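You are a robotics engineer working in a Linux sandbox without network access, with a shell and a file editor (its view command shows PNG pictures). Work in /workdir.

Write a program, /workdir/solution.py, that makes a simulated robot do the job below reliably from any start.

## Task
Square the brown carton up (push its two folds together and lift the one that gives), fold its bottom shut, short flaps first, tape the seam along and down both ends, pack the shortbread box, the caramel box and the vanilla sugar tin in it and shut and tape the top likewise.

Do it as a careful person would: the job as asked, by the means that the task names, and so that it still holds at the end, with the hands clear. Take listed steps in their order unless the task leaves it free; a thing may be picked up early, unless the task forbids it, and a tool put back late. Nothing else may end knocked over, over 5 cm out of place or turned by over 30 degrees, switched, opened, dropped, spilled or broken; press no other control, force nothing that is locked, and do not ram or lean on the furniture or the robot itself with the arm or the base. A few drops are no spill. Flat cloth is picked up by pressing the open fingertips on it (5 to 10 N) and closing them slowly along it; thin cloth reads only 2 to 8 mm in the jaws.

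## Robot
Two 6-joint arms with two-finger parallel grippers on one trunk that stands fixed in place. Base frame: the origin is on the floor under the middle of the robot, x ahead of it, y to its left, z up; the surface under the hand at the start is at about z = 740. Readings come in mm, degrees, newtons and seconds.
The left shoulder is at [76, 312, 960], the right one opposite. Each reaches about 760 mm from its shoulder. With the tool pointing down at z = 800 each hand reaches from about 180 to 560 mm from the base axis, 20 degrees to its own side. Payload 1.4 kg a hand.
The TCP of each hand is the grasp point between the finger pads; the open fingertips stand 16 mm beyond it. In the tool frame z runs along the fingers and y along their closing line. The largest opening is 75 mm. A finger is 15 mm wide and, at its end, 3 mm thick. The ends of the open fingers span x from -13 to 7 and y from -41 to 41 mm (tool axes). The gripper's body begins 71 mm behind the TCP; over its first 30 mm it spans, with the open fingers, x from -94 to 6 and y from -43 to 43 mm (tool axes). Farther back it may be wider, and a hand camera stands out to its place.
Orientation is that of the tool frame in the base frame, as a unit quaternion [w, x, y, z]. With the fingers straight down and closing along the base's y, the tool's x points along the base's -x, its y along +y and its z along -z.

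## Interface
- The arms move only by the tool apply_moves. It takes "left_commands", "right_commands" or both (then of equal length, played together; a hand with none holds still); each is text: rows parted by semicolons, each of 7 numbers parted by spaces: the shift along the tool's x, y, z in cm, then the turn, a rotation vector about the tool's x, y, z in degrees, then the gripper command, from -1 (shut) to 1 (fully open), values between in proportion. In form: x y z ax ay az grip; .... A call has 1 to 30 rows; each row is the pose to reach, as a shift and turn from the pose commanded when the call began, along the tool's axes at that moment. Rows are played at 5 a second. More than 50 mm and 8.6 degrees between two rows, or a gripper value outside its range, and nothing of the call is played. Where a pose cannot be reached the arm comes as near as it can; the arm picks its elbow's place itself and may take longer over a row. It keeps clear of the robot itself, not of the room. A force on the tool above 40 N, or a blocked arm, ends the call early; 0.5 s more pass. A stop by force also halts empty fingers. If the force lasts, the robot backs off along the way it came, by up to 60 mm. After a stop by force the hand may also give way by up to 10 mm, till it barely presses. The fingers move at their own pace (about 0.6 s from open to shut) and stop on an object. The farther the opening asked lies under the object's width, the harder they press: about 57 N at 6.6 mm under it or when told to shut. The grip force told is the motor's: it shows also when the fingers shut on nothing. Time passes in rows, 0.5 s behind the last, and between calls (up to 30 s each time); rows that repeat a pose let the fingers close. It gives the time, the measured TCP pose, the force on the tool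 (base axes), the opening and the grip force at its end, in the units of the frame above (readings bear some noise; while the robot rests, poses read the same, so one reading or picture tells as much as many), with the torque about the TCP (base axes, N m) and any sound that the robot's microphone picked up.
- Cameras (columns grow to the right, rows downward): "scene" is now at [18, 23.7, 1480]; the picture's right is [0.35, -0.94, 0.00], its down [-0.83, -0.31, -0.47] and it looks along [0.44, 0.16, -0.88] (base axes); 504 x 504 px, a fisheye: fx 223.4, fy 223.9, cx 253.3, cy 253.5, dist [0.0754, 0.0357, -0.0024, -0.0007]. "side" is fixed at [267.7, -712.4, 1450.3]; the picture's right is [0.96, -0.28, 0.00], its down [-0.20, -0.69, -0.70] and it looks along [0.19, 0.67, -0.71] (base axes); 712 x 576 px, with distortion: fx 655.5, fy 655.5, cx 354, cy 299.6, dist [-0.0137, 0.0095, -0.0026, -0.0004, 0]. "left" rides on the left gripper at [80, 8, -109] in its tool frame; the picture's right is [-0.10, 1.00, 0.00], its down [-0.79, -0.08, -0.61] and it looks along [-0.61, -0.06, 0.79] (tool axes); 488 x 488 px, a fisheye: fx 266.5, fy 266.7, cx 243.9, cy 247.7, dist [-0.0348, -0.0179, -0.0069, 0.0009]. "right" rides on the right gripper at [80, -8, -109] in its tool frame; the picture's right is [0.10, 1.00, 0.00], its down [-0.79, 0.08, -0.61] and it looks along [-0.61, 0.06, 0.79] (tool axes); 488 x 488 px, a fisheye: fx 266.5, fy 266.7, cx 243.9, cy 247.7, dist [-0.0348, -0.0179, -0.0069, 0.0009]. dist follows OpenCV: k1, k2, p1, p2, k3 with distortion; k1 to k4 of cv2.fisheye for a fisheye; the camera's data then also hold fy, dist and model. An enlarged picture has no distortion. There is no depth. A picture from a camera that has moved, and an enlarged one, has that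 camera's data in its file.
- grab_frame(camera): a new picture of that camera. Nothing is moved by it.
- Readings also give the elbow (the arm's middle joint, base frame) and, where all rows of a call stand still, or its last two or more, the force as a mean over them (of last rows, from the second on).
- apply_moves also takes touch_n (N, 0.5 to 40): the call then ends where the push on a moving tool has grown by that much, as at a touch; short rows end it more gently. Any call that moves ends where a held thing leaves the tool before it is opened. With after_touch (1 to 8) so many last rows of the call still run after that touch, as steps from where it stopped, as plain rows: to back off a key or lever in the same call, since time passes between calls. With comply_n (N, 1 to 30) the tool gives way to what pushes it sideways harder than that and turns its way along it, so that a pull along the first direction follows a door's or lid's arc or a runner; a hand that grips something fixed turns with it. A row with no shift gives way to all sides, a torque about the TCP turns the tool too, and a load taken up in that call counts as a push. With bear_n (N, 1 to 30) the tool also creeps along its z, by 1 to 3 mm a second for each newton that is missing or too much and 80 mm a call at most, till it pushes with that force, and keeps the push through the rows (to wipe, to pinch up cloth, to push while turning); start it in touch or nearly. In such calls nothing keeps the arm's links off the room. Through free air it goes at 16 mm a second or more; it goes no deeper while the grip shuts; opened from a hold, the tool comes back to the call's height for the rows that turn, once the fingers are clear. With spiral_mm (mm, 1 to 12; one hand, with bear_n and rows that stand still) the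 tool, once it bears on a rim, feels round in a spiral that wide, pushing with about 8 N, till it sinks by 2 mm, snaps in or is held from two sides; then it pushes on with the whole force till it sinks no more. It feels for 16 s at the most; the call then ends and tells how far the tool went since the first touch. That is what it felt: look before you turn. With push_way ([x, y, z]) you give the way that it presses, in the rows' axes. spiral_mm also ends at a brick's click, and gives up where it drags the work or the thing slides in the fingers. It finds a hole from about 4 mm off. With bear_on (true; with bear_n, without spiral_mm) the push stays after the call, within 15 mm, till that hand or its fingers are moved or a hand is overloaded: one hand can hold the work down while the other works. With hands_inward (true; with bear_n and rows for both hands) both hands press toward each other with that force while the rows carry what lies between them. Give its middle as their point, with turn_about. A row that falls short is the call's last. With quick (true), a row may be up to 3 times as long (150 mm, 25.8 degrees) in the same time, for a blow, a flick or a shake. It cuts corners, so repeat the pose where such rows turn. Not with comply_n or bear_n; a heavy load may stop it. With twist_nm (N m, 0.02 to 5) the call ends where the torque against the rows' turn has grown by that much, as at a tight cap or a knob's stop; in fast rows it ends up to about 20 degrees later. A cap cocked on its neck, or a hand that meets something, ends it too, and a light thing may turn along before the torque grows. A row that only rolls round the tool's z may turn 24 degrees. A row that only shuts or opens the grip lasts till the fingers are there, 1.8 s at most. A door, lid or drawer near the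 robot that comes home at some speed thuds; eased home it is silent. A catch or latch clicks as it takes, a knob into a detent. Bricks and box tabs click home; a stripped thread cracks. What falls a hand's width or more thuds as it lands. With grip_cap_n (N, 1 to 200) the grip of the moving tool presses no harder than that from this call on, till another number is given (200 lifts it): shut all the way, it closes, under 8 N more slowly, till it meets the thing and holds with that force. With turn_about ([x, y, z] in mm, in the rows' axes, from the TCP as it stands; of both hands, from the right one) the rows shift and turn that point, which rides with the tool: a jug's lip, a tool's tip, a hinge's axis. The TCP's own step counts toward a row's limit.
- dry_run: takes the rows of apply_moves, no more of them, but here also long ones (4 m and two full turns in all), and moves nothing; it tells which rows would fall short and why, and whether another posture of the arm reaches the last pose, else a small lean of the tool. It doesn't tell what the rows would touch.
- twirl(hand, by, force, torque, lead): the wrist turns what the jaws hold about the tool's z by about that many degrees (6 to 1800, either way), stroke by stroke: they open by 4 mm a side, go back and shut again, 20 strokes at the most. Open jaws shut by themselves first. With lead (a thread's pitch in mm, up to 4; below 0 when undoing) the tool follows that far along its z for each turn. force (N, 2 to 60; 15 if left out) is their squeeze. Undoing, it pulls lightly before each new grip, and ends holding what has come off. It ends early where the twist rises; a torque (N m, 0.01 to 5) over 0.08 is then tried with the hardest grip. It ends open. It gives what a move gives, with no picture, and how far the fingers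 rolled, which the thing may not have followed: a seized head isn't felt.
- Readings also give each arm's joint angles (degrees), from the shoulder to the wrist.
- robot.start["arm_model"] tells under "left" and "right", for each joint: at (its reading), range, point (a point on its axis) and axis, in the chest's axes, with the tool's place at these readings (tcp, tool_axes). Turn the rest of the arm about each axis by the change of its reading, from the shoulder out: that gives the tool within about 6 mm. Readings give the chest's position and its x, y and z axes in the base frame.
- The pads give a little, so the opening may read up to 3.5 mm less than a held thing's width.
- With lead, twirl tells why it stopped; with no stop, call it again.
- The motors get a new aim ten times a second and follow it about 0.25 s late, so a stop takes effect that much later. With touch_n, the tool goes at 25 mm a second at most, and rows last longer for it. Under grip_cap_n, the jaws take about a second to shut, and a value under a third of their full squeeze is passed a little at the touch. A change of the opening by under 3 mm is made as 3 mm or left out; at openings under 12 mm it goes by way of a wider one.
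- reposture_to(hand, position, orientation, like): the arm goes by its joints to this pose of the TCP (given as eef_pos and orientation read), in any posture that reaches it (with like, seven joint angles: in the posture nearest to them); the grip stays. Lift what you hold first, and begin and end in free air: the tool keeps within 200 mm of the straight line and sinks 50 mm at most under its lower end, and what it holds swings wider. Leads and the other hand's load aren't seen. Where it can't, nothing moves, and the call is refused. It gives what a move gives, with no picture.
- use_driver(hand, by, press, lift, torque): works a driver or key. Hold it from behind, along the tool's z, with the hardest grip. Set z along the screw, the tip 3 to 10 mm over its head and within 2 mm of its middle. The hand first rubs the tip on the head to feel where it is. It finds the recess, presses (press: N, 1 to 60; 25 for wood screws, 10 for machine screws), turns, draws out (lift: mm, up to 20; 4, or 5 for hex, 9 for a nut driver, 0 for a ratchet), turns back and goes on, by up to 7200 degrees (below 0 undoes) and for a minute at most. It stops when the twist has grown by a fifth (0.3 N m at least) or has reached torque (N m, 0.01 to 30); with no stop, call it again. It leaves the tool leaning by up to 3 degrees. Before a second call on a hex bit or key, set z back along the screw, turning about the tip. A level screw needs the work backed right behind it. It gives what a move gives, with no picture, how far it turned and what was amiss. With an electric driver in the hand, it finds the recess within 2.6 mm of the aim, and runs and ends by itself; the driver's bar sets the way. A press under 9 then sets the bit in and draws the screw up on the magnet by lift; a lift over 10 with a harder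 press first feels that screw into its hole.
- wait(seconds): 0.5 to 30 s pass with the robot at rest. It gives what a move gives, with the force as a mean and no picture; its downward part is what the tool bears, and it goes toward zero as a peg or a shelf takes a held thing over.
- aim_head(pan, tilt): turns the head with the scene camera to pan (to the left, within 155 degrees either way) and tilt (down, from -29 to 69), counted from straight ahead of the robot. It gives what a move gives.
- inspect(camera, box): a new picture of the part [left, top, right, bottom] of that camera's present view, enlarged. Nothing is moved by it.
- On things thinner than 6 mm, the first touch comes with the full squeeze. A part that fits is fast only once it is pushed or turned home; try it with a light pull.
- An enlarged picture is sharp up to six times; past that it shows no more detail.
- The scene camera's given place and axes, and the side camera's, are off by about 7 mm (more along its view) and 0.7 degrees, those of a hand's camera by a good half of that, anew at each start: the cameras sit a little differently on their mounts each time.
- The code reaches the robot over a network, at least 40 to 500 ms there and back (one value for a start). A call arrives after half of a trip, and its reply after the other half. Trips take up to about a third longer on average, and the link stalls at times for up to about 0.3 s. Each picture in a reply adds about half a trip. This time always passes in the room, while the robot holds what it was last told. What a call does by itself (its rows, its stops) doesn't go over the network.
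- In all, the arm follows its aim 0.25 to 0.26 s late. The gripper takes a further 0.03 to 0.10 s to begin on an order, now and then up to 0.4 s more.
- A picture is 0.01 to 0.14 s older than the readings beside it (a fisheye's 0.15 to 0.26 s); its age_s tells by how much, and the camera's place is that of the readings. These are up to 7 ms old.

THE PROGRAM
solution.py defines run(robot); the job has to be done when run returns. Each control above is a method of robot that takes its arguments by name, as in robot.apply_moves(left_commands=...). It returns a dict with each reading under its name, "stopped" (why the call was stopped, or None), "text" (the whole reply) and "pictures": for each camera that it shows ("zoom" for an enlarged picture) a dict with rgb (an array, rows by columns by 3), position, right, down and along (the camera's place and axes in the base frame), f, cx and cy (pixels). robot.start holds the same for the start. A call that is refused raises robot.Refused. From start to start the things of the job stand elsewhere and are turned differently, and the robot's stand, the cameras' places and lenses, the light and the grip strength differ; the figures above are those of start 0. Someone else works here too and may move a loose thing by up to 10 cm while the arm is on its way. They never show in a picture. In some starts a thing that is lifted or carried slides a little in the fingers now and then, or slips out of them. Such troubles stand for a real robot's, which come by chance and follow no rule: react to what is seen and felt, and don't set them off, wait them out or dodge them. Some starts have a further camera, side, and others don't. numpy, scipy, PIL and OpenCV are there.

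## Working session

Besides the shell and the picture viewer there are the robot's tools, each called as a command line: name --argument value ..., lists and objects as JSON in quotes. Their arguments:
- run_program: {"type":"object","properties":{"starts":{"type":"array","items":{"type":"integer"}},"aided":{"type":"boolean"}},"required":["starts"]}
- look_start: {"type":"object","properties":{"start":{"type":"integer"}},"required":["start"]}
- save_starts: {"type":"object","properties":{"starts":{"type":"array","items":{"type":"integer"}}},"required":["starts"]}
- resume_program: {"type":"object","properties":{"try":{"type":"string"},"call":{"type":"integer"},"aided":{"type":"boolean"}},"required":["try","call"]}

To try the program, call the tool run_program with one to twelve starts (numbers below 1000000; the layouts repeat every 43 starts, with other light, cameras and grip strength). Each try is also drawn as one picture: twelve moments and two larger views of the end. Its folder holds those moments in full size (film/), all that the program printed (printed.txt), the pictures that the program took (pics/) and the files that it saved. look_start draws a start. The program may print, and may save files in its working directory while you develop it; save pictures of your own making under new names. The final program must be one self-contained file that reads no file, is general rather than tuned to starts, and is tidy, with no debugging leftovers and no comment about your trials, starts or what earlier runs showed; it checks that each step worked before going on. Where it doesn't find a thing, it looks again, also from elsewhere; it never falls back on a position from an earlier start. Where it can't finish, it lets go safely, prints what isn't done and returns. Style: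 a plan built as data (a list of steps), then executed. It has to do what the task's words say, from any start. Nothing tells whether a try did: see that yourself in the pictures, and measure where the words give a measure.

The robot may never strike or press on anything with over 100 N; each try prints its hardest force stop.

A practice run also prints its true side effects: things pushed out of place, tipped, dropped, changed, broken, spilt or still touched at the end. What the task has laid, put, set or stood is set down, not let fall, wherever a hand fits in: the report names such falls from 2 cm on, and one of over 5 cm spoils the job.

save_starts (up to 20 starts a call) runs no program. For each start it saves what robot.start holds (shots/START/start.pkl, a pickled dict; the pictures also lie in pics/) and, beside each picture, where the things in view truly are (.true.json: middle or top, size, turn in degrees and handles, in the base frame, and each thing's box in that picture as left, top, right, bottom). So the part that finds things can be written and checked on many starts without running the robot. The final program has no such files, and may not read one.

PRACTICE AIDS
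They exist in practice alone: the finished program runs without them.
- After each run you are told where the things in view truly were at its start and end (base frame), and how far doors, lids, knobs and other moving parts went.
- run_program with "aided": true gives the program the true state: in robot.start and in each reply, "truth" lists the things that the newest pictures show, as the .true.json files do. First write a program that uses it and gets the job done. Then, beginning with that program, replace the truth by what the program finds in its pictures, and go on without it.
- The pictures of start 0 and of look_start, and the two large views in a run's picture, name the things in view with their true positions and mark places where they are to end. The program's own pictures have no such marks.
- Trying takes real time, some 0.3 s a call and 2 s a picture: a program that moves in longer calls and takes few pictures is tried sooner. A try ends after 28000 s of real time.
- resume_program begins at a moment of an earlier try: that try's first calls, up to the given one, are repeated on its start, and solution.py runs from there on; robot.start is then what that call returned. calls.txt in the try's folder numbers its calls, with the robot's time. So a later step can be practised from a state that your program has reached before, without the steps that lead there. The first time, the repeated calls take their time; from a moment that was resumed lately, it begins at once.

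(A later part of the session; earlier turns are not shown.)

```bash
cd /workdir/dev; cat strokes.py
```

```text
# ---------------------------------------------------------------- the carton
#
# A standing carton's frame lies in the middle of its walls' upper rim, with x along the seam to the
# robot's left. Its sides count from there: 0 left end, 1 near side, 2 right end, 3 far side.
# A lying carton's frame lies on the table under its middle, with x from its open end away.

HALF = (112.0, 76.5)
WALL, FLAP, CARD = 101.0, 75.0, 3.0
TALL, SHORT = WALL + FLAP + 0.5, WALL + CARD
PINCH_OPENING = 64.0
FINGERS = np.array([(x, side * y, z) for x, y, z in ((-4, 3, TIP), (7, 3, TIP), (-50, 15, -34), (7, 15, -34))
                    for side in (1, -1)])


def hinge(carton, side):
    """A frame on the middle of a flap's crease: x outward, y along the crease."""
    return (carton * Pose(R=turn(Z, 90 * side))).along(HALF[side % 2], 0, 0)


def on_flap(crease, angle, radius, along=0.0):
    return crease.at(-radius * sin(angle), along, radius * cos(angle))


def flap_panel(side, angle):
    crease, half = hinge(Pose(), side).along(0.5, 0, 1.5 * (side % 2)), HALF[1 - side % 2] - 1.5
    return crease.at(0, -half, 0), 2 * half * crease.R[:, 1], on_flap(crease, angle, FLAP) - crease.p


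def carton_panels(flaps, height, skew=90):
    walls = [(crease.at(1.5, -half, 0), 2 * half * crease.R[:, 1], -height * Z)
             for side in range(4) for crease, half in [(hinge(Pose(), side), HALF[1 - side % 2] + 1.5)]]
    shear = np.array([X, (cos(skew), sin(skew), 0), Z])
    return [np.array(panel) @ shear for panel in walls + [flap_panel(side, angle) for side, angle in enumerate(flaps)]]


def tube_panels(skew, length=TALL + FLAP):
    """The lying, open carton, with its ends' walls raised to an angle."""
    rise = 2 * HALF[1] * vec(0, -cos(skew), sin(skew))
    corners = [vec(-length / 2, y, 3) for y in (HALF[0], -HALF[0])]
    corners += [corners[1] + rise, corners[0] + rise]
    return [(a, b - a, length * X) for a, b in zip(corners, corners[1:] + corners[:1])]


def ground(carton):
    """The frame on the table under a standing carton, with x away from the robot."""
    return flat_pose(*carton.p[:2], TABLE, carton.yaw - 90)


def finger(flat, along, y, z, lean, tilt):
    """Shut fingers beside a lying carton, leaning their tips to its left and forward."""
    return tip_at(flat.at(along, y, z), flat.R @ turn(Y, -tilt) @ turn(X, lean) @ DOWN)


def drag_strokes(flat, goal, along, tilt):
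    """Slides the flat carton under a fingertip of each hand."""
    way = (goal.p - flat.p) / max(np.linalg.norm(goal.p - flat.p), 1)
    return {hand: [Key(finger(frame, along, 110 * s - 75, z, -20 * s, tilt), push * (0.7 * pull * way - Z))
                   for frame, z, push, pull in ((flat, 60, 0, 0), (flat, 15, 0, 0), (flat, 3, 4, 0), (goal, 3, 4, 1),
                                                (goal, 3, 2, 0), (goal, 60, 0, 0))] for hand, s in SIGN.items()}


def beside_fold(flat, hand, gap, z, along, tilt):
    return finger(flat, along, *((HALF[0] + gap, z, -18) if hand == "left" else (-265 - gap, z, 0)), tilt)


def squeeze_strokes(flat, along, tilt):
    """Pushes the flat carton's folds together and follows the right one up."""
    left, right = ([Key(beside_fold(flat, hand, -25, 60, along, tilt))] for hand in HANDS)
    for push, angle, lean in ((4, 0, 0), (9, 1, 0), (15, 4, 0), (20, 6, 0), (23, 8, 0), (19, 15, 0), (8, 28, 0), (4, 45, 0),
                              (3, 60, -3), (3, 75, -6), (2, 85, -9), (2, 95, -10)):
        y, z = -112 - 152 * cos(angle), (152 - angle / 4) * sin(angle)
        left.append(Key(finger(flat, along, 111 + angle / 20, 0, -18 - angle / 6, tilt), -push * flat.R[:, 1] - 4 * Z))
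        right.append(Key(finger(flat, along, y, z, lean, tilt), push * flat.R[:, 1] - max(0, 3 - angle) * Z))
    for y, z in ((-170, 135), (-205, 132), (-250, 150)):
        left.append(Key(finger(flat, along, 118, 4, -30, tilt)))
        right.append(Key(finger(flat, along, y, z, 0, tilt)))
    return {"left": left, "right": right}


def overturn_strokes(tube, skew, shift, along, tilt):
    """Raises the leaning walls by their crest and tips them over so far that they spring back to square.

    The left hand keeps the carton from sliding until the crest can be pressed down.
    """
    def crest(angle, slid, out=0.0, push=0.0, pin=0.0):
        point = tube.at(along, -112 - slid - 150 * cos(angle), 4 + 150 * sin(angle))
        R = tube.R @ turn(Y, -tilt) @ turn(X, np.interp(angle, (50, 95), (0, -42))) @ DOWN
        force = tube.R @ (push * vec(0, sin(angle), cos(angle)) + pin * vec(0, cos(angle), -sin(angle)))
        return Key(Pose(point - R @ vec(0, 7 + out, -14), R), force, point)

    def foot(y, z, lean=-30, push=0.0):
        return Key(finger(tube, along, y, z, lean, tilt), -push * tube.R[:, 1])

    left = [foot(135, 50), foot(124, 10), foot(117, 6)]
    right = [Key(crest(skew, 0, 25).pose.moved(50 * Z)), crest(skew, 0, 25), crest(skew, 0, 5)]
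    for angle, share, push, pin in ((50, 0.1, 1.5, 0), (70, 0.5, 2.5, 0), (88, 1, 3, 1), (100, 1, 3, 7)):
        if angle > skew + 5 or pin > 1:
            left.append(foot(111 - share * shift, 7, min(-30, -0.45 * angle), push / sin(angle) + 0.5))
            right.append(crest(angle, share * shift, 0, push, pin))
    over = [crest(angle, shift, out, push, pin) for angle, out, push, pin in (
        (112, 0, 2.5, 6), (128, 0, 3, 4), (115, 0, 1, 0), (100, 0, 0, 0), (88, 0, 0, 0), (85, 40, 0, 0))]
    return {"left": left, "right": right}, foot(135 - shift, 90, -45), over


def laid(height):
    """A standing carton's frame in that of the same carton lying on its near side."""
    return Pose(((FLAP - height) / 2, 0, HALF[1] + 1.5), aim(-X, Y))


def tipped(carton, height, angle):
    """A standing carton tipped about the lower edge of its near side."""
    return carton.turned(carton.R[:, 0], -angle, carton.at(0, HALF[1] + 1.5, -height))


def raising(lying, goal, height, bend, sag):
    """The carton's poses from lying to standing at a goal, each with the angle by which the pinched flap is bent outward.

    To spare the wrist, the flap is bent outward at the start and may sag inward at the end.
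    """
    risen = tipped(lying * laid(height), height, -90)
    return [(tipped(risen.blend(goal, share), height, 90 - angle).moved(lift * Z), flap) for angle, share, lift, flap in (
        (0, 0, 0, bend), (28, 0, 2, max(10, bend - 24)), (50, 0.5, 24, 10), (78 - sag, 1, 26, 12), (78 - sag, 1, 0, 12),
        (90, 1, -1, -sag))]


def flap_grip(carton, side, facing, roll, along, bend=0.0, flap=None):
    """The tool pinching a flap: facing one way along the crease, leaning along it by roll, and bent outward.

    The flap is bent as far as the tool, unless an angle is given for it.
    """
    point = on_flap(hinge(carton, side), -(bend if flap is None else flap), FLAP - 23, along)
    return Pose(point, hinge(carton, side).R @ turn(Y, bend) @ turn(X, roll) @ aim(-Z, facing * Y))


def pinch_stroke(path, side, grip):
    """Comes on to a flap, pinches it and carries the carton along a path."""
    (start, bend), balls = path[0], hand_balls(PINCH_OPENING)[:14]
    reaching = flap_grip(start, side, *grip, bend, 0)
    centres = hinge(start, side).local(reaching.at(balls[:, :3]))
    depth = FLAP - np.min((centres[:, 2] - balls[:, 3])[(centres[:, 0] < 0) & (np.abs(centres[:, 1]) < HALF[0] + 10)])
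    outside = reaching.moved((depth + 16) * start.R[:, 2])
    keys = [flap_grip(pose, side, *grip, flap) for pose, flap in path]
    return [outside.moved(60 * (1 - start.R[2, 2]) * Z), outside, reaching, *keys[:-1], Key(keys[-1], -2 * Z),
            keys[-1].moved(50 * Z - 22 * keys[-1].R[:, 2])]


def rolling(start, goal, follow):
    """The tall carton rolled away from the robot on to its far side: rows of its middle and of how far the hands have turned.

    Start and goal lie on the table under its middle, with x forward.
    The hands follow it up to an angle; then its edge is set down and the table turns it the rest of the way.
    """
    def posed(angle, share, lift):
        forward = up * (sin(angle) - 1) - ahead * cos(angle)
        middle = share * forward * X + (ahead * sin(angle) + up * cos(angle) + lift) * Z
        return start.blend(goal, share) * Pose(middle, turn(Y, angle)), min(angle, follow)

    ahead, up, last = HALF[1] + 1.5, TALL / 2, min(follow, 80)
    return [posed(*row) for row in ((0, 0, 0), (8, 0, 10), (last / 2, 0.45, 14), (last, 1, 12), (last, 1, 0),
                                    (45 + last / 2, 1, -2), (90, 1, -4))]


def sliding(carton, goal):
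    return [(ground(carton.blend(goal, share)).moved((carton.p[2] - TABLE - 70 + lift) * Z), 0)
            for share, lift in ((0, 0), (0.1, 3), (1, 3), (1, -2))]


def clamp_stroke(hand, path, roll, lean, tilt):
    """One hand's part in clamping the carton's ends between the fingertips and taking it along a path."""
    s = SIGN[hand]

    def key(row, gap, push, lift=0.0):
        pose, turned = row
        seam = pose.R[:, 1]
        R = np.column_stack([cross(seam, Z), seam, Z]) @ turn(Y, turned - tilt) @ turn(X, -s * lean) @ turn(Z, s * roll)
        return Key(tip_at(pose.at(12, s * (HALF[0] + 4 + gap), 18) + lift * Z, R @ DOWN), -s * push * seam)

    return [key(path[0], 40, 0, 40), key(path[0], 14, 0), key(path[0], 0, 2), *(key(row, 0, 7) for row in path),
            key(path[-1], 3, 0, 4), key(path[-1], 35, 0, 25)]


def fold_stroke(carton, side, first, roll, tilt, slope):
    """Folds a flap from an angle by pressing down, first on its rim with a slope of the shut fingers, then with their tips.

    The hand is rolled about itself and tilted along the crease; it leans inward as far as the slope asks.
    A short flap is bent far in, so that it stays down; over a long one the hand rises to clear the other.
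    """
    crease, long = hinge(carton, side), side % 2
    R = turn(X, tilt) @ turn(Z, roll) @ aim(-Z, X)
    slopes = np.radians(np.arange(120))
    reach = -FINGERS @ R.T @ np.array([np.sin(slopes), 0 * slopes, np.cos(slopes)])
    own = np.argmax(reach[4:].max(0) >= reach[:4].max(0))
    end, root = FINGERS[reach[:4, own].argmax()], FINGERS[4 + reach[4:, own].argmax()]
    R = turn(Y, slope - own) @ R
    flank = end + 22 * (root - end) / np.linalg.norm((R @ (root - end))[::2])
    along = np.clip(R[1] @ (end - vec(-25, 0, -60)), -45, 45)
    rows = [(first - 5, 0, 25, 0), (first - 5, 0, -2, 0), (first, 12, 0, 0), (max(first + 5, 14), 12, 0, 0),
            (max(first + 8, 38), 7, 0, 0), (90 - slope, 6, 0, 0)]
    rows += ([(76, 7, 0, 10), (84, 7, 0, 20), (90, 8, 0, 24), (93, 10, 0, 24)] if long
             else [(82, 6, 0, 0), (92, 6, 0, 0), (111, 7, 0, 0), (132, 7, 0, 0)])
    keys = []
    for angle, push, lift, rise in rows:
        axes = turn(Y, rise) @ R
        if angle <= 90 - slope:
            touching, radius = flank, FLAP
        else:
            touching, radius = min(FINGERS[:4], key=lambda corner: axes @ corner @ vec(cos(angle), 0, sin(angle))), 53
        point = on_flap(crease, angle, radius, along + R[1] @ (touching - end)) + (lift + CARD * long) * Z
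        keys.append(Key(Pose(point - crease.R @ axes @ touching, crease.R @ axes), -push * (1 + 0.3 * long) * Z, point))
    return keys


# ---------------------------------------------------------------- the tape gun
#
# Its frame has x from the handle to the roller and z up as it lies on its side.

GUN_WEIGHT, GUN_CENTRE = 4.3, vec(35, 0, 0)
GUN_BALLS = np.array([(a, -20, 0, 17) for a in range(-140, -10, 25)]
                     + [(39 + 32 * cos(t), 6 + 32 * sin(t), c, 24) for t in range(0, 360, 45) for c in (-8, 8)]
                     + [(a, b, c, 14) for a, b in ((100, -35), (125, -35), (140, -49)) for c in (-16, 16)], float)


def gun_grip(lean, working=True):
    """The tool on the handle, in the gun's frame; for work its camera looks toward the roll."""
    return Pose((-48 if working else -55, -20, 0), turn(Y, -lean) @ aim(-Z, X if working else -X))


def reaching(pose):
    return [pose.along(0, 0, -65), pose]


def gun_balls(grip):
    return [np.column_stack([grip.local(GUN_BALLS[:, :3]), GUN_BALLS[:, 3]])]


def gun_at(carton, along, up, slant):
    """The gun over the seam's line, with its roller at a place and its handle rising at a slant."""
    R = turn(Y, -slant) @ np.column_stack([-X, Z, Y])
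    return carton * Pose(vec(along, 0, up) - R @ GUN_ROLLER, R)


def tape_stroke(carton, grip, places):
    """Keys from rows of the roller's place, the slant and the pushes along the seam and down."""
    return [Key(gun_at(carton, along, up, slant) * grip, carton.R @ vec(forward, 0, -down), carton.at(along, 0, up))
            for along, up, slant, forward, down in places]


UP_THE_END = ((-150, -55, 110, 0, 0), (-123, -55, 110, 4, 0), (-123, -5, 105, 4, 0), (-122, 12, 95, 2, 0),
              (-110, 22, 85, 0, 0), (-98, 19, 80, 0, 1), (-92, 16, 80, 1, 5), (-55, 16, 80, 1, 7))
ALONG_THE_SEAM = ((-20, 16, 65, 1, 7), (20, 16, 50, 1, 7), (60, 16, 42, 1, 7), (95, 16, 38, 1, 7))
DOWN_THE_END = ((112, 17, 36, 0, 1), (126, 5, 35, 0, 0), (124, -10, 35, -2, 0), (123, -55, 35, -4, 0),
                (123, -55, 58, -4, 0))


def hold_stroke(carton, pitch, yaw):
    """Presses both long flaps down near the left end, with a fingertip on each."""
    R = carton.R @ turn(Z, yaw) @ turn(Y, 90 - pitch) @ aim(-Z, X)
    return [Key(Pose(carton.at(75, 0, up) - R @ vec(5, 0, TIP), R), -push * Z)
            for up, push in ((75, 0), (45, 0), (25, 8), (8, 15), (4, 18))]


def pin_stroke(carton, roll, lean, heading):
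    """Pins the carton to the table with a fingertip beside the seam."""
    R = carton.R @ turn(Z, heading) @ turn(Y, lean) @ turn(Z, roll) @ DOWN
    return [Key(tip_at(carton.at(92, -62, up), R), -push * Z) for up, push in ((45, 0), (10, 0), (6, 15))]
```

```bash
cd /workdir/dev; cat job.py
```

```text
# ---------------------------------------------------------------- the steps

class Job:
    def __init__(self, robot):
        self.rig = Rig(robot)
        self.bench = Bench(self.rig)
        self.planner = Planner(self.bench)
        self.grip, self.gun_home = None, None

    def approach(self, look, plan):
        """Takes hands to where their strokes begin, and anew if the thing has been moved meanwhile."""
        pose = look()
        for attempt in range(4):
            planned, strokes = pose, plan(pose)
            for confirmed in (False, True):
                for hand, keys in strokes.items():
                    self.rig.travel(hand, poses_of(keys)[0])
                if confirmed:
                    return strokes
                pose = look()
                if np.any(np.array(planned.gap(pose)) > (5, 3)):
                    break
        raise Trouble("the thing does not stay in its place")

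    def make_room(self):
        """Slides the flat carton to where a finger fits beside each of its folds."""
        rig, bench, planner = self.rig, self.bench, self.planner
        for attempt in range(3):
            flat = bench.find_flat()
            goal = planner.flat_place(flat)
            if goal is flat:
                return
            how = planner.best(product((0, 30), (20, 10, 0)), lambda *how: planner.both(drag_strokes(flat, goal, *how)))[1]
            rig.set_jaws(0, *HANDS)
            rig.move(self.approach(bench.find_flat, lambda flat: drag_strokes(flat, goal, *how)), step=6)
            bench.carton = goal
            bench.aside(*HANDS)

    def plant(self, hand, flat, how):
        """Sets a fingertip on the table beside a fold; it is there when it stands lower than on the carton."""
        def touch(gap):
            self.rig.go(hand, self.rig.sent[hand].moved(max(0, TABLE + 25 - self.rig.tip(hand)[2]) * Z),
                        beside_fold(flat, hand, gap, 22, *how), step=12)
            self.rig.go(hand, Key(beside_fold(flat, hand, gap, -4, *how), -4 * Z), step=6, hold=1)
            return self.rig.tip(hand)[2]

        top = touch(-25)
        for gap in (8, 13, 4, 19, 0):
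            level = touch(gap)
            if level < top - 3.5:
                return self.rig.correct(hand, (TABLE - level) * Z)
        raise Trouble("no room for a finger beside the carton's %s fold" % hand)

    def squeeze(self):
        rig, bench = self.rig, self.bench
        rig.set_jaws(0, *HANDS)
        how = self.planner.squeezing(bench.find_flat())[1]
        strokes = self.approach(bench.find_flat, lambda flat: squeeze_strokes(flat, *how))
        for hand in HANDS:
            self.plant(hand, bench.carton, how)
        for stage in range(1, 7):
            rig.move({hand: keys[stage:stage + 1] for hand, keys in strokes.items()}, step=8)
            left, right = (bench.carton.local(rig.tip(hand)) for hand in HANDS)
            if left[1] - right[1] < 352 or left[2] > 7:
                raise Trouble("a finger has slipped off its fold")
        rig.move({hand: keys[7:] for hand, keys in strokes.items()}, step=9)
        bench.note_carton(bench.carton, tube_panels(45))
        bench.aside(*HANDS)
        bench.find_tube((2, *range(18, 66, 4)))
        if bench.skew < 15:
            raise Trouble("the carton has stayed flat")

    def square(self):
        rig, bench = self.rig, self.bench

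        def plan(tube):
            self.how = self.planner.overturning(tube, bench.skew)[1]
            return overturn_strokes(tube, bench.skew, *self.how)[0]

        rig.move(self.approach(bench.find_tube, plan), step=9)
        _, away, over = overturn_strokes(bench.carton, bench.skew, *self.how)
        rig.go("left", away, away.pose.moved(130 * Z + 60 * Y))
        rig.go("right", *over[:2], step=7)
        rig.call("wait", seconds=15)
        state('over')
        rig.go("right", *over[2:], step=9)
        bench.note_carton(bench.carton.along(0, -self.how[0], 0), tube_panels(90))
        bench.aside(*HANDS)
        bench.find_tube(range(66, 112, 4), 30)

    def carry(self, look, plan):
        """Pinches a flap and carries the carton by it along a stroke."""
        def opened(pose):
            hand, keys = plan(pose)
            rig.set_jaws(PINCH_OPENING, hand)
            return {hand: keys}

        rig = self.rig
        (hand, keys), = self.approach(look, opened).items()
        rig.go(hand, *keys[1:3], step=10)
        rig.set_jaws(0, hand)
        rig.go(hand, keys[3], step=7, hold=3)
        if not 0.5 < rig.opening(hand) < 7:
            raise Trouble("the flap is not between the fingers")
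        rig.go(hand, *keys[4:-1], step=12); cstate('carried')
        rig.grip(hand, 30)
        rig.go(hand, keys[-1], step=12)
        return hand

    def stand_up(self, height):
        """Raises the lying carton by its upper flap and stands it, with that end up, where it can be sealed."""
        def plan(lying):
            place, hand, grip, bend, sag = planner.raising(lying, height, goal)[1]
            places.append(place)
            return hand, pinch_stroke(raising(lying, place, height, bend, sag), 3, grip)

        bench, planner = self.bench, self.planner
        goal, places = planner.sealing_place(height), []
        hand = self.carry(bench.find_tube, plan)
        bench.height, bench.flaps = height, [0, 0, 0, -8]
        bench.note_carton(places[-1], carton_panels(bench.flaps, height))
        bench.aside(hand)
        bench.find_carton(30, range(74, 103, 4) if height == TALL else None)
        print('far flap',bench.measure_flap(3, range(-30, 16, 2)),'skew',bench.skew)

    def clamp(self, plan):
        """Clamps the standing carton's ends between the hands and takes it along a path."""
        def strokes(carton):
            path = plan(carton)
            ease, hows = self.planner.clamping(path)
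            if ease < 0:
                raise Trouble("the carton's ends are out of reach")
            return {hand: clamp_stroke(hand, path, *hows[hand]) for hand in HANDS}

        rig = self.rig
        rig.set_jaws(0, *HANDS)
        keys = self.approach(self.bench.find_carton, strokes)
        rig.move(keys, step=8)

    def shift(self, ease):
        """Slides the standing carton to a better place, unless a step is easy enough where it is."""
        bench = self.bench
        for attempt in range(3):
            if ease(bench.find_carton()) >= 7:
                return
            goal = self.planner.sealing_place(bench.height)
            if np.all(np.array(goal.gap(bench.carton)) < (8, 2)):
                break
            self.clamp(lambda carton: sliding(carton, goal))
            bench.note_carton(goal, carton_panels(bench.flaps, bench.height))
            bench.aside(*HANDS)
        if ease(bench.find_carton()) < 0:
            raise Trouble("the carton is out of reach")

    def lay_down(self):
        """Rolls the carton over so that its open end faces the robot."""
        bench, planner = self.bench, self.planner
        place, follow = planner.rolling(ground(bench.find_carton()), planner.sealing_place(SHORT))[1]
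        self.clamp(lambda carton: rolling(ground(carton), place, follow))
        bench.length = TALL + CARD
        bench.note_carton(place, tube_panels(90, bench.length))
        bench.aside(*HANDS)
        bench.find_tube([90], 35)

    def fold(self, side):
        rig, bench = self.rig, self.bench

        def plan(carton):
            hand, *how = self.planner.folding(carton, side)[1]
            rig.set_jaws(0, hand)
            return {hand: fold_stroke(carton, side, min(bench.flaps[side], 50), *how)}

        (hand, keys), = self.approach(bench.find_carton, plan).items()
        rig.go(hand, keys[1], step=7)
        rig.go(hand, keys[2], step=8)
        rig.go(hand, *keys[3:], step=6)
        state('bent')
        if side % 2 == 0:
            rig.call("wait", seconds=20)
        rig.go(hand, *poses_of(keys[7:3:-1]), keys[4].pose.moved(45 * Z), step=12)
        bench.flaps[side] = 47 if side % 2 else 85
        bench.aside(hand)
        bench.find_carton(20, {bench.skew, (bench.skew + 90) / 2, 90})
        return bench.measure_flap(side, range(-12, 112, 3))

    def take_gun(self, grip):
        """Takes the gun by its handle and lifts it."""
        rig, bench = self.rig, self.bench
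        rig.set_jaws(55, "right")
        for attempt in range(4):
            expected = bench.gun
            rig.travel("right", reaching(expected * grip)[0])
            if np.all(np.array(expected.gap(bench.find_gun(hand="right"))) < (12, 8)):
                break
        else:
            raise Trouble("the tape gun does not stay in its place")
        self.gun_home = self.gun_home or bench.gun
        rig.go("right", *reaching(bench.gun * grip), step=12, hold=1)
        if not 15 < rig.grip("right", 0, 5, grip_cap_n=200) < 30:
            raise Trouble("the tape gun's handle is not between the fingers")
        del bench.boxes["gun"]
        self.hold_gun(grip)
        rig.go("right", rig.sent["right"].moved(40 * Z), step=10)

    def hold_gun(self, grip):
        self.grip = grip
        self.rig.carried["right"], self.rig.load["right"] = gun_balls(grip)[0], (GUN_WEIGHT, grip.local(GUN_CENTRE))

    def lay_gun(self, place, grip):
        rig = self.rig
        rig.go("right", (place * grip).moved(40 * Z), step=12)
        rig.go("right", (place * grip).moved(6 * Z), step=6)
        self.grip, rig.carried["right"], rig.load["right"] = None, np.zeros((0, 4)), None
        rig.go("right", place * grip, step=3, hold=1)
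        rig.grip("right", 55)
        rig.go("right", reaching(place * grip)[0], step=12)
        self.bench.note_gun(place)

    def move_gun(self, place):
        (grip,) = self.planner.gun_moving(self.bench.gun, place)[1]
        self.take_gun(grip)
        self.lay_gun(place, grip)

    def measure_grip(self):
        view = self.rig.glance("right")
        score, grip = true_grip(Edges(view), self.rig.pose("right"), self.grip)
        if score < 0.3 or self.rig.opening("right") < 10:
            raise Trouble("the tape gun has slipped")
        self.hold_gun(grip)

    def roll(self, carton, places):
        """Takes the gun's roller through some places. Tells how often tape was heard to come off the roll."""
        self.rig.heard.clear()
        self.measure_grip()
        self.rig.go("right", *tape_stroke(carton, self.grip, places), step=5)
        return self.rig.heard.count("rip")

    def tape(self):
        rig, bench, planner = self.rig, self.bench, self.planner
        self.shift(lambda carton: planner.taping(carton, 10)[0])
        lean, hold, pin = planner.taping(bench.carton)[1]
        (place,) = planner.parking(bench.find_gun(), gun_grip(lean))[1]
        if np.any(np.array(place.gap(bench.gun)) > 1):
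            self.move_gun(place)
        self.take_gun(gun_grip(lean))
        self.parked = bench.gun, gun_grip(lean)
        self.hows=hold,pin
        ck(self,'gun')
        self.run_tape()

    def run_tape(self):
        rig, bench = self.rig, self.bench
        hold,pin=self.hows
        rig.set_jaws(56, "left")
        holding = self.approach(bench.find_carton, lambda carton: {
            "right": tape_stroke(carton, self.grip, UP_THE_END), "left": hold_stroke(carton, *hold)})["left"]
        carton = bench.carton
        for key, opening in zip(holding[1:], (56, 44, 30, 24)):
            rig.set_jaws(opening, "left")
            rig.go("left", key, step=6)
        print('up',self.roll(carton, UP_THE_END)); print(roller(self))
        rig.go("left", holding[-1].pose, holding[-2].pose.moved(8 * Z), holding[0].pose.moved(75 * carton.R[:, 0]), step=10)
        bench.flaps = [90] * 4
        bench.note_carton(carton, carton_panels(bench.flaps, bench.height))
        rig.set_jaws(0, "left")
        bench.aside("left", wide=True)
        print('along',self.roll(carton, ALONG_THE_SEAM)); print(roller(self))
        pinning = pin_stroke(carton, *pin)
        rig.travel("left", pinning[0].pose)
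        rig.go("left", *pinning[1:], step=7)
        ck(self,'pinned')
```

```bash
cd /workdir/dev; cat plan.py
```

```text
# ---------------------------------------------------------------- choosing how and where

AMPLE, ENOUGH = 15.0, 3.0
ARMS_APART = 35.0


def poses_of(keys):
    return [key if isinstance(key, Pose) else key.pose for key in keys]


def arm_in(hand, poses, opening, padding=0.0):
    """The balls that cover an arm in some poses, with a padding around its links."""
    balls = hand_balls(opening)
    centres, radii = arm_balls(hand, [joints_for(hand, pose) for pose in poses], balls)
    return centres, radii + padding * (np.arange(len(radii)) >= len(balls))


class Planner:
    """Picks, among the ways to do a thing, one that the arms reach with room to spare."""

    def __init__(self, bench):
        self.bench = bench

    def ease(self, hand, keys, opening=0.0, carried=(), beside=None, panels=(), ignore=("carton",)):
        """The least of the joints' margins (degrees) and of the room around the arm, weighted alike.

        The arm is to keep clear of the other hand's key beside it, and all but the fingers' ends of the panels.
        """
        least = AMPLE
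        for pose in poses_of(keys):
            least = min(least, margin(hand, pose))
            if least < 0:
                return -50.0
        least = min(least, *(margin(hand, aim_of(hand, key)) + 4 for key in keys))
        postures = [joints_for(hand, pose) for pose in poses_of(keys)]
        arm = arm_balls(hand, postures, np.vstack([hand_balls(opening)[6:], *carried]))
        boxes = [box for name, box in self.bench.boxes.items() if name not in ignore]
        room = [clearance(arm, boxes).min()]
        if beside is not None:
            aims = arm_in(hand, [aim_of(hand, key) for key in keys], opening)
            room += [clearance(arm, (), arm_in(other(hand), [beside.pose], 25, ARMS_APART + 10)).min(),
                     clearance(aims, (), arm_in(other(hand), [aim_of(other(hand), beside)], 25, ARMS_APART)).min()]
        room += [2 * (panel_distance(arm[0], *panel) - arm[1]).min() for panel in panels]
        return min(least, min(room) / 1.5 + 3)

    def both(self, strokes):
        return min(self.ease(hand, keys) for hand, keys in strokes.items())

    @staticmethod
    def best(options, judge, wanted=AMPLE):
        """The ease of the first option that is as easy as wanted, or else of the easiest, and that option."""
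        best = -math.inf, None
        for option in options:
            best = max(best, (judge(*option), option), key=lambda pair: pair[0])
            if best[0] >= wanted:
                break
        return best

    def footing(self, frame, half, ignore=("carton",), overhang=10):
        """How far a rectangle on the table stays from the table's edge and from the things on it."""
        rim = frame.at(outline(-vec(*half, 0), 2 * half[0] * X, 2 * half[1] * Y, 15)[:, :3]) * (1, 1, 0) + (TABLE + 5) * Z
        return min(rim[:, 0].min() - self.bench.edge + overhang,
                   *(box_distance(rim, *box).min() for name, box in self.bench.boxes.items() if name not in ignore))

    def folding(self, carton, side, wanted=AMPLE):
        """The hand with which to fold a flap, and its roll, tilt and slope."""
        options = product(HANDS, range(-90, 91, 15), range(-45, 46, 15), (22, 17))
        options = sorted(options, key=lambda how: abs(how[1]) / 3 + abs(how[2]) + abs(how[3] - 22))
        panels = placed([flap_panel(k, 0 if k % 2 else 85) for k in range(4) if k % 2 != side % 2], carton)
        return self.best(options, lambda hand, *how: self.ease(
            hand, fold_stroke(carton, side, -3, *how)[::3], panels=panels), wanted)

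    def taping(self, carton, wanted=AMPLE):
        """The ease of the whole run with the gun, the lean of the grip on it, and how the left hand holds and pins."""
        def running(grip, places, beside=None):
            return self.ease("right", tape_stroke(carton, grip, places), 22, gun_balls(grip), beside, ignore=both)

        def helping(grip, places, stroke):
            ease = self.ease("left", stroke[::2], ignore=both)
            return ease if ease < 0 else min(ease, running(grip, places, stroke[-1]))

        def judge(lean):
            grip = gun_grip(lean)
            least = running(grip, UP_THE_END + ALONG_THE_SEAM + DOWN_THE_END)
            if least < 0:
                return least
            held, hold = self.best(product((60, 70, 50), (0, -20, 20)),
                                   lambda *how: helping(grip, UP_THE_END[::7], hold_stroke(carton, *how)), wanted)
            pinned, pin = self.best(product((270, 225, 315, 180), (60, 72), (-40, -55, -25)),
                                    lambda *how: helping(grip, DOWN_THE_END[::2], pin_stroke(carton, *how)), wanted)
            hows[lean] = lean, hold, pin
            return min(least, held, pinned)

        both, hows = ("carton", "gun"), {}
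        ease, (lean,) = self.best(zip((15, 5, 25)), judge, wanted)
        return ease, hows.get(lean)

    def handling(self, poses, grip):
        """How easily the gun is taken by a grip, or laid down, at some poses."""
        return self.ease("right", [key for pose in poses for key in reaching(pose * grip)], 55, ignore=["gun"])

    def gun_moving(self, gun, goal):
        """The grip by which the gun is best moved from one pose to another."""
        grips = [(gun_grip(lean, working),) for working in (False, True) for lean in (15, 0, 30, -15)]
        return self.best(grips, lambda grip: self.handling((gun, goal), grip), 10)

    def parking(self, gun, grip):
        """A pose for the gun, near the one it has, in which the hand reaches a grip."""
        def judge(place):
            room = min(self.footing(place.along(x, y, 0), half, ("gun", "gun board"), 150)
                       for x, y, half in ((-70, -18, (80, 25)), (75, 0, (85, 65))))
            ease = min(self.handling([place], grip), room / 2)
            return min(ease, self.gun_moving(gun, place)[0]) if ease > 0 else ease

        places = [gun.turned(Z, yaw, gun.at(GUN_HUB)).moved(vec(x, y, 0))
                  for yaw in range(-60, 121, 10) for x in (0, -30, 30, -60) for y in (0, -20, 20)]
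        return self.best(zip(sorted(places, key=lambda place: np.dot(gun.gap(place), (0.2, 1)))), judge, 10)

    def sealing(self, carton, wanted):
        least = self.taping(carton, wanted)[0]
        for side in range(4):
            least = min(least, self.folding(carton, side, wanted)[0]) if least > ENOUGH else least
        return least

    def sealing_place(self, height):
        """A free place where all flaps can be folded and taped."""
        usual = flat_pose(452, -180, TABLE + height, 126)
        places = [usual.moved(vec(x, y, 0)).turned(Z, yaw) for x in range(-105, 40, 15) for y in range(-80, 81, 20)
                  for yaw in (-16, -12, -8, -4, 0)]
        places = [(place, self.footing(place, vec(*HALF) + 2))
                  for place in sorted(places, key=lambda place: np.dot(usual.gap(place), (1, 3)))]
        ease, (place, _) = self.best([(place, room) for place, room in places if room > 10][:80],
                                     lambda place, room: min(self.sealing(place, 12), room / 2), 12)
        if ease < 0:
            raise Trouble("there is no place to seal the carton at")
        return place

    def elbow_room(self, flat, along):
        """The room around the flat carton, and for a finger beside each of its folds."""
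        left, right = (self.footing(flat.along(along, y, 0), (25, 2)) for y in (112, -265))
        return min(left - 8, right - 6, self.footing(flat.along(0, -75, 0), (126, 186), overhang=35) + 3)

    def squeezing(self, flat):
        """How easily the flat carton is squeezed where it lies, and where and with what tilt the fingers do it."""
        return self.best(product((0, -25, 25), (15, 25, 5, 35)), lambda along, tilt: min(
            self.elbow_room(flat, along), self.both(squeeze_strokes(flat, along, tilt))), 12)

    def flat_place(self, flat):
        """Where to slide the flat carton, so that it can be squeezed and later be raised by its near end."""
        def room(place):
            return min((place.at(0, -60, 0)[0] - 365) / 5, self.elbow_room(place, 0), 9)

        def judge(place):
            return min(room(place), self.squeezing(place)[0])

        places = [flat.moved(vec(x, y, 0)).turned(Z, yaw, flat.at(x, y - 75, 0))
                  for x in range(-60, 101, 20) for y in range(-48, 49, 6) for yaw in (0, -8, 8)]
        places.sort(key=lambda place: np.dot(flat.gap(place), (1, 4)) - 30 * room(place))
        ease, (place,) = self.best(zip(places[:40]), judge, room(places[0]) - 1)
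        return flat if judge(flat) > ease - 3 else place

    def overturning(self, tube, skew):
        """How far to slide the leaning carton while tipping it over, and where and with what tilt the fingers do it."""
        def judge(shift, *how):
            strokes, away, over = overturn_strokes(tube, skew, shift, *how)
            room = self.footing(tube.along(0, 22 - shift, 0), (126, HALF[0] + 22))
            return min(room + 10, self.both(strokes), self.ease("left", [away]), self.ease("right", over))

        shifts = sorted((100, 65, 35, 0), key=lambda shift: abs(tube.p[1] - shift + 160))
        return self.best(product(shifts, (0, -25, 25), (15, 25, 5, 35)), judge, 8)

    @staticmethod
    def flap_grips(side, bend):
        """The grips on a flap with which the hand stays clear of the carton, before and after it shuts."""
        def room(grip, flap, opening):
            balls = hand_balls(opening)
            centres = flap_grip(Pose(), side, *grip, bend, flap).at(balls[:, :3])
            return min((panel_distance(centres, *panel) - balls[:, 3])[14 * (k == 4 + side and not opening):].min()
                       for k, panel in enumerate(carton_panels([-flap * (k == side) for k in range(4)], TALL)))

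        grips = [(facing, roll, -share * roll) for roll in sorted(range(-70, 71, 10), key=abs)
                 for facing in (1, -1) for share in (0.4, 1.0)]
        return [grip for grip in grips if min(room(grip, 0, PINCH_OPENING), room(grip, bend, 0)) > 2]

    def raising(self, lying, height, goal):
        """The place, a goal or one near it, at which to stand the carton up, and the hand and its grip on the upper flap."""
        def keys(place, grip, bend, sag=0):
            return pinch_stroke(raising(lying, place, height, bend, sag), 3, grip)

        def judge(place, hand, grip, bend, sag):
            return min(self.ease(hand, keys(place, grip, bend, sag)[4:], 30), starts[hand, grip, bend]) - sag / 12

        starts = {(hand, grip, bend): self.ease(hand, keys(goal, grip, bend)[:4], PINCH_OPENING) - bend / 15 - abs(grip[2]) / 40
                  for bend in (15, 28, 40, 50) for grip in self.flap_grips(3, bend) for hand in HANDS}
        hows = sorted(starts, key=starts.get, reverse=True)
        hows = [how for how in hows if starts[how] > min(4, starts[hows[0]] - 2)]
        places = [flat_pose(x, y, TABLE + height, heading) for x in range(290, 460, 25) for y in range(-280, 30, 35)
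                  for heading in (80, 95, 110)]
        places = [place for place in sorted(places, key=lambda place: np.dot(goal.gap(place), (1, 2)))
                  if self.footing(place, vec(*HALF) + 2) > 14]
        return self.best([(goal, *how, sag) for sag in (0, 12) for how in hows]
                         + [(place, *how, sag) for sag in (0, 12) for place in places[:30] for how in hows[:12]], judge, 4)

    def clamping(self, path, wanted=10):
        """The ease of clamping the carton along a path, and how each hand is turned for it."""
        def judge(hand, *how):
            keys = clamp_stroke(hand, path, *how)
            ease = self.ease(hand, keys[-1:2:-2] + keys[:2])
            for (pose, _), key in ((path[0], keys[3]), (path[-1], keys[-3])) if ease > 0 else ():
                room = box_distance(key.pose.at(balls[:, :3]), pose * path[0][0].inv() * box, half) - balls[:, 3]
                ease = min(ease, room.min() + 6)
            return ease

        (box, half), balls, turned, least, hows = self.bench.boxes["carton"], hand_balls(0)[6:], path[-1][1], AMPLE, {}
        options = list(product((0, 30, 60, -30, 90, -60, 120, -90), (45, 35, 60), range(0, 106, 15)))
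        options.sort(key=lambda how: abs(how[2] - turned / 2 - 20) / 2 + abs(how[0]) / 3 + abs(how[1] - 45))
        for hand in HANDS[::-1]:
            ease, hows[hand] = self.best(options, lambda *how: judge(hand, *how), wanted)
            least = min(least, ease)
            if least < 0:
                break
        return least, hows

    def rolling(self, start, goal):
        """The path along which to roll the carton over to a free place, from which it can be stood up at a goal."""
        def judge(place, follow):
            ease = self.clamping(rolling(start, place, follow), 7)[0]
            return min(ease, self.raising(place, SHORT, goal)[0] + 3) if ease > ENOUGH else ease - 20

        usual = flat_pose(420, -170, TABLE, 12)
        places = [usual.moved(vec(x, y, 0)).turned(Z, yaw) for x in range(-75, 60, 25) for y in range(-90, 150, 30)
                  for yaw in (-24, -12, 0, 12)]
        places = [place for place in sorted(places, key=lambda place: np.dot(usual.gap(place), (1, 3)))
                  if self.footing(place, (TALL / 2, HALF[0] + 2)) > 8]
        return self.best(product(places[:25], (65, 90)), judge, 7)
```

```bash
cd /workdir/dev; cat bench.py things.py
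```

```text
# ---------------------------------------------------------------- the bench

SURVEY_POSTURES = ((-4, 16, 107, 75, 40, -28), (-12, 5, 135, 25, 36, 48), (17, -26, 146, -3, 41, 58),
                   (20, -17, 149, 7, 90, 78), (54, 22, 107, 48, 144, 19), (45, 38, 75, 65, 113, -9),
                   (54, 51, 49, 62, 95, 40), (56, -26, 98, 78, 99, 16), (31, -1, 123, 19, 129, -31),
                   (67, 11, 118, 48, 114, -94))


class Bench:
    """What is known of the table and the things on it, and the looks that keep it up to date."""

    def __init__(self, rig):
        self.rig, self.boxes = rig, rig.boxes
        self.edge, self.edges, self.gun = None, None, None
        self.carton, self.height, self.flaps = None, TALL, [0.0] * 4
        self.skew, self.length = 0.0, TALL + FLAP

    def aside(self, *hands, wide=False):
        """Takes hands out of the head's view."""
        for hand in hands:
            s = SIGN[hand]
            self.rig.travel(hand, Pose((200, 560 * s, 1000), turn(Z, 60 * s) @ DOWN) if wide
                            else Pose((290, 390 * s, 1000), DOWN))

    def calibrate(self):
        rig = self.rig
        rig.adopt(rig.bias, Pose())
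        self.boxes.update(low=(Pose((450, 0, 780)), vec(300, 700, 40)), high=(Pose((720, 0, 890)), vec(220, 700, 150)))
        rig.set_jaws(75, *HANDS)
        self.aside(*HANDS, wide=True)
        rig.call("aim_head", pan=0, tilt=58)
        rig.look()
        views = [rig.look(vec(450, y, TABLE), radius) for y, radius in ((-120, 340), (270, 350), (-480, 385))]
        shots = []
        for hand in HANDS:
            for q in SURVEY_POSTURES:
                rig.travel(hand, rig.bias[hand].true(tool_at(hand, q)))
                view = rig.snapshot(hand)
                shots.append((hand, rig.read(hand), view))
            self.aside(hand, wide=True)
        rig.adopt(*calibrate(views, shots))

    def survey(self):
        """Finds the table's edge, the leaflet, and the goods and the gun with their boards."""
        self.aside(*HANDS, wide=True)
        view = self.rig.look()
        self.edge = table_edge(view)
        score, foot, lean = find_leaflet(Edges(view))
        if score < 0.5:
            raise Trouble("the leaflet was not found")
        sheet = vec(22, LEAFLET_WIDTH / 2, LEAFLET_HEIGHT / 2)
        self.boxes["leaflet"] = (foot * Pose(R=turn(Y, lean))).along(20, 0, sheet[2]), sheet
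        middle = [self.find_goods(name, view) for name in GOODS][1]
        for name, size, load in (("goods board", GOODS_BOARD, middle), ("gun board", GUN_BOARD, self.find_gun(view))):
            guess = flat_pose(*load.p[:2], TABLE + size[2] / 2, load.yaw)
            self.boxes[name] = self.find(name, [Shape(block(size / 2)[-1:])], guess, 30, 12, 0.4)[0], size / 2
        for name in ("low", "high"):
            self.boxes.pop(name, None)

    def find(self, name, shapes, guess, shift, swing, needed, hand=None):
        """The pose of the best of some shapes, and its number; it is sought farther afield if need be.

        The first look is the head's, or that of a hand over the thing.
        """
        size = np.linalg.norm(shapes[0].wire[:, :3], axis=1).max()
        for attempt in range(3):
            if attempt:
                self.aside(*HANDS, wide=True)
                shift, swing = max(shift, 125), max(swing, 35)
            if hand and not attempt:
                view = self.rig.glance(hand)
            else:
                view = self.rig.look(guess.p, size + 0.6 * shift) if attempt < 2 else self.look_over(guess.p)
            self.edges = Edges(view)
            fits = [fit(self.edges, shape, guess, shift, swing, 5 + shift / 45) for shape in shapes]
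            best = int(np.argmax([score for score, _ in fits]))
            if fits[best][0] > needed:
                return fits[best][1], best
        raise Trouble("the %s was not found" % name)

    def look_over(self, point):
        """A picture of a place by the camera of the nearer hand."""
        hand = "left" if point[1] > 0 else "right"
        out = unit((point - arm_base(hand)) * (1, 1, 0))
        reach = np.clip((point - arm_base(hand)) @ out - 160, 230, 380)
        self.rig.travel(hand, Pose(arm_base(hand) + reach * out + 40 * Z, aim(-Z, -out)))
        view = self.rig.glance(hand)
        self.aside(hand, wide=True)
        return view

    def find_goods(self, name, view=None):
        size, colour = GOODS[name]
        guess = spot(view or self.rig.look(), colour, BOARD_TOP + 0.7 * size[2])
        pose = self.find(name, [Shape(block(size / 2))], flat_pose(*guess[:2], BOARD_TOP + size[2] / 2, 0), 12, 90, 0.3)[0]
        self.boxes[name] = pose, size / 2
        return pose

    def note_gun(self, pose):
        self.gun, self.boxes["gun"] = pose, (pose, vec(155, 62, 29))
        return pose

    def find_gun(self, view=None, hand=None):
        guess, shift = (flat_pose(*spot(view, RED, 795)[:2], GUN_LEVEL, 0), 120) if view else (self.gun, 20)
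        return self.note_gun(self.find("tape gun", [GUN], guess, shift, 10 + shift / 4, 0.45, hand)[0])

    def note_carton(self, pose, panels):
        corners = np.array([corner + a * u + b * v for corner, u, v in panels for a in (0, 1) for b in (0, 1)])
        low, high = corners.min(0), corners.max(0)
        self.carton, self.boxes["carton"] = pose, (pose.along(*(low + high) / 2), (high - low) / 2)
        return pose

    def find_flat(self):
        """The flat carton, by the middle of the wall that stays on the table."""
        known = self.carton is not None
        guess = self.carton.along(0, -75, 0) if known else flat_pose(410, -150, TABLE, -5)
        pose = self.find("flat carton", [FLAT_CARTON], guess, *((20, 8) if known else (140, 35)), 0.35)[0]
        return self.note_carton(pose.along(0, 75, 0), tube_panels(2))

    def find_tube(self, skews=None, shift=20):
        """The lying, opened carton; its skew is one of some, or as it was."""
        skews = [self.skew] if skews is None else list(skews)
        pose, best = self.find("lying carton", [Shape(tube_panels(skew, self.length)) for skew in skews], self.carton, shift, 10, 0.38)
        self.skew = skews[best]
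        return self.note_carton(pose, tube_panels(self.skew, self.length))

    def find_carton(self, shift=20, skews=None):
        """The standing carton, with its flaps as they are known to be; its skew is one of some, or as it was."""
        skews = [self.skew] if skews is None else list(skews)
        shapes = [Shape(carton_panels(self.flaps, self.height, skew)) for skew in skews]
        pose, best = self.find("carton", shapes, self.carton, shift, shift / 2, 0.26)
        self.skew = skews[best]
        return self.note_carton(pose, shapes[best].panels)

    def measure_flap(self, side, angles):
        """Finds, in the last picture of the carton, which of some angles a flap has come to rest at."""
        def score(angle):
            panels = carton_panels([angle if k == side else self.flaps[k] for k in range(4)], self.height, self.skew)
            corner, u, v = panels[4 + side]
            wire = np.vstack([line(corner + v, corner + u + v, 4), line(corner, corner + v, 4), line(corner + u, corner + u + v, 4)])
            wire = wire[unhidden(wire[:, :3], self.carton.local(self.edges.view.pose.p), panels)]
            return self.edges.at(self.carton.at(wire[:, :3]), wire[:, 3:] @ self.carton.R.T, 1.5) if len(wire) else 0.0

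        self.flaps[side] = max(angles, key=score)
        return self.flaps[side]


# ---------------------------------------------------------------- the things

BOARD_TOP = TABLE + 9.0
GOODS = {"shortbread box": (vec(130, 55, 40), (220, 25, 0.2)),
         "caramel box": (vec(100, 50, 35), (46, 10, 0.48)),
         "vanilla sugar tin": (vec(85, 55, 38), (148, 45, 0.15))}
RED = (342, 28, 0.36)
GOODS_BOARD, GUN_BOARD = vec(165, 300, 9), vec(350, 190, 9)
LEAFLET_WIDTH, LEAFLET_HEIGHT = 424.0, 305.0
FLAT_CARTON = Shape(wire=np.vstack(
    [line((x, a, 10), (x, b, 10)) for x in (-126, 126) for a, b in ((-185, 35), (39, 186))]
    + [line((-126, y, 5), (126, y, 5)) for y in (-185, 186)]
    + [line((x, y, 10), (x + 75, y, 10), 4) for x in (-126, 51) for y in (35, 39)]))
GUN_LEVEL = BOARD_TOP + 29.0
GUN_HUB, GUN_ROLLER, GUN_HANDLE = vec(38.5, 6, 24), vec(143, -52, 0), block((63, 9, 16), (-85, -20, 0))
GUN_ROLL = np.vstack([ring(GUN_HUB, 37.5), ring(GUN_HUB, 54)])
GUN = Shape(GUN_HANDLE, np.vstack([GUN_ROLL, ring(GUN_ROLLER + 27 * Z, 11, 2), Shape(GUN_HANDLE).wire[::2]]))


def coloured(rgb, colour):
    """Which pixels have a colour, given as its hue, the hue's tolerance and the least saturation."""
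    hue, saturation, value = cv2.split(cv2.cvtColor(rgb.astype(np.float32) / 255, cv2.COLOR_RGB2HSV))
    return (np.abs(wrap(hue - colour[0])) < colour[1]) & (saturation > colour[2]) & (value > 0.12)


def spot(view, colour, z):
    """The middle, taken at a height, of the patch of a colour that stands out most."""
    points = level_grid((200, 750), (-780, 520), z, 3.0)
    mask = coloured(view.sample(points), colour).astype(np.float32)
    patches = cv2.GaussianBlur(mask, (0, 0), 3)
    peak = (cv2.GaussianBlur(mask, (0, 0), 6) - 1.5 * cv2.GaussianBlur(mask, (0, 0), 25)).argmax()
    labels = ndimage.label(patches >= min(0.35, patches.flat[peak]))[0]
    return points[labels == labels.flat[peak]].mean(0)


def table_edge(view):
    """How near to the robot the table's top is seen to reach."""
    points = level_grid((160, 350), (-500, 300), TABLE, 2.0)
    shade = ndimage.gaussian_filter(np.log(view.sample(points)[..., 0] + 10.0), (1, 6))
    rise = np.percentile(shade[6:] - shade[:-6], 30, axis=1)
    return points[np.nonzero(rise > min(0.12, 0.6 * rise.max()))[0].max(), 0, 0] + 2.0


def find_leaflet(edges):
    def sheet(lean):
        return Shape([(vec(0, -LEAFLET_WIDTH / 2, 0), LEAFLET_WIDTH * Y, turn(Y, lean) @ Z * LEAFLET_HEIGHT)])

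    return max((fit(edges, sheet(lean), flat_pose(650, -150, TABLE + 2, 0), 200, 25, 12) + (lean,)
                for lean in range(24, 42, 3)), key=lambda result: result[0])


def true_grip(edges, tool, grip):
    """The grip that the hand has on the gun, which may have slid along its handle and turned between the pads."""
    def gun(slide, dip, swing):
        return tool * grip.inv() * Pose(slide * X).turned(Y, dip, grip.p).turned(Z, swing, grip.p)

    best = np.zeros(3)
    for step, reach in ((3.0, 6), (1.0, 3), (0.4, 2)):
        rows = best + step * vec(1, 0.8, 0.6) * list(product(range(-reach, reach + 1), repeat=3))
        poses = [gun(*row) for row in rows]
        scores = edges.at(np.array([pose.at(GUN_ROLL[:, :3]) for pose in poses]),
                          np.array([GUN_ROLL[:, 3:] @ pose.R.T for pose in poses]), 0.6 * step)
        best = rows[scores.argmax()]
    return scores.max(), gun(*best).inv() * tool
```

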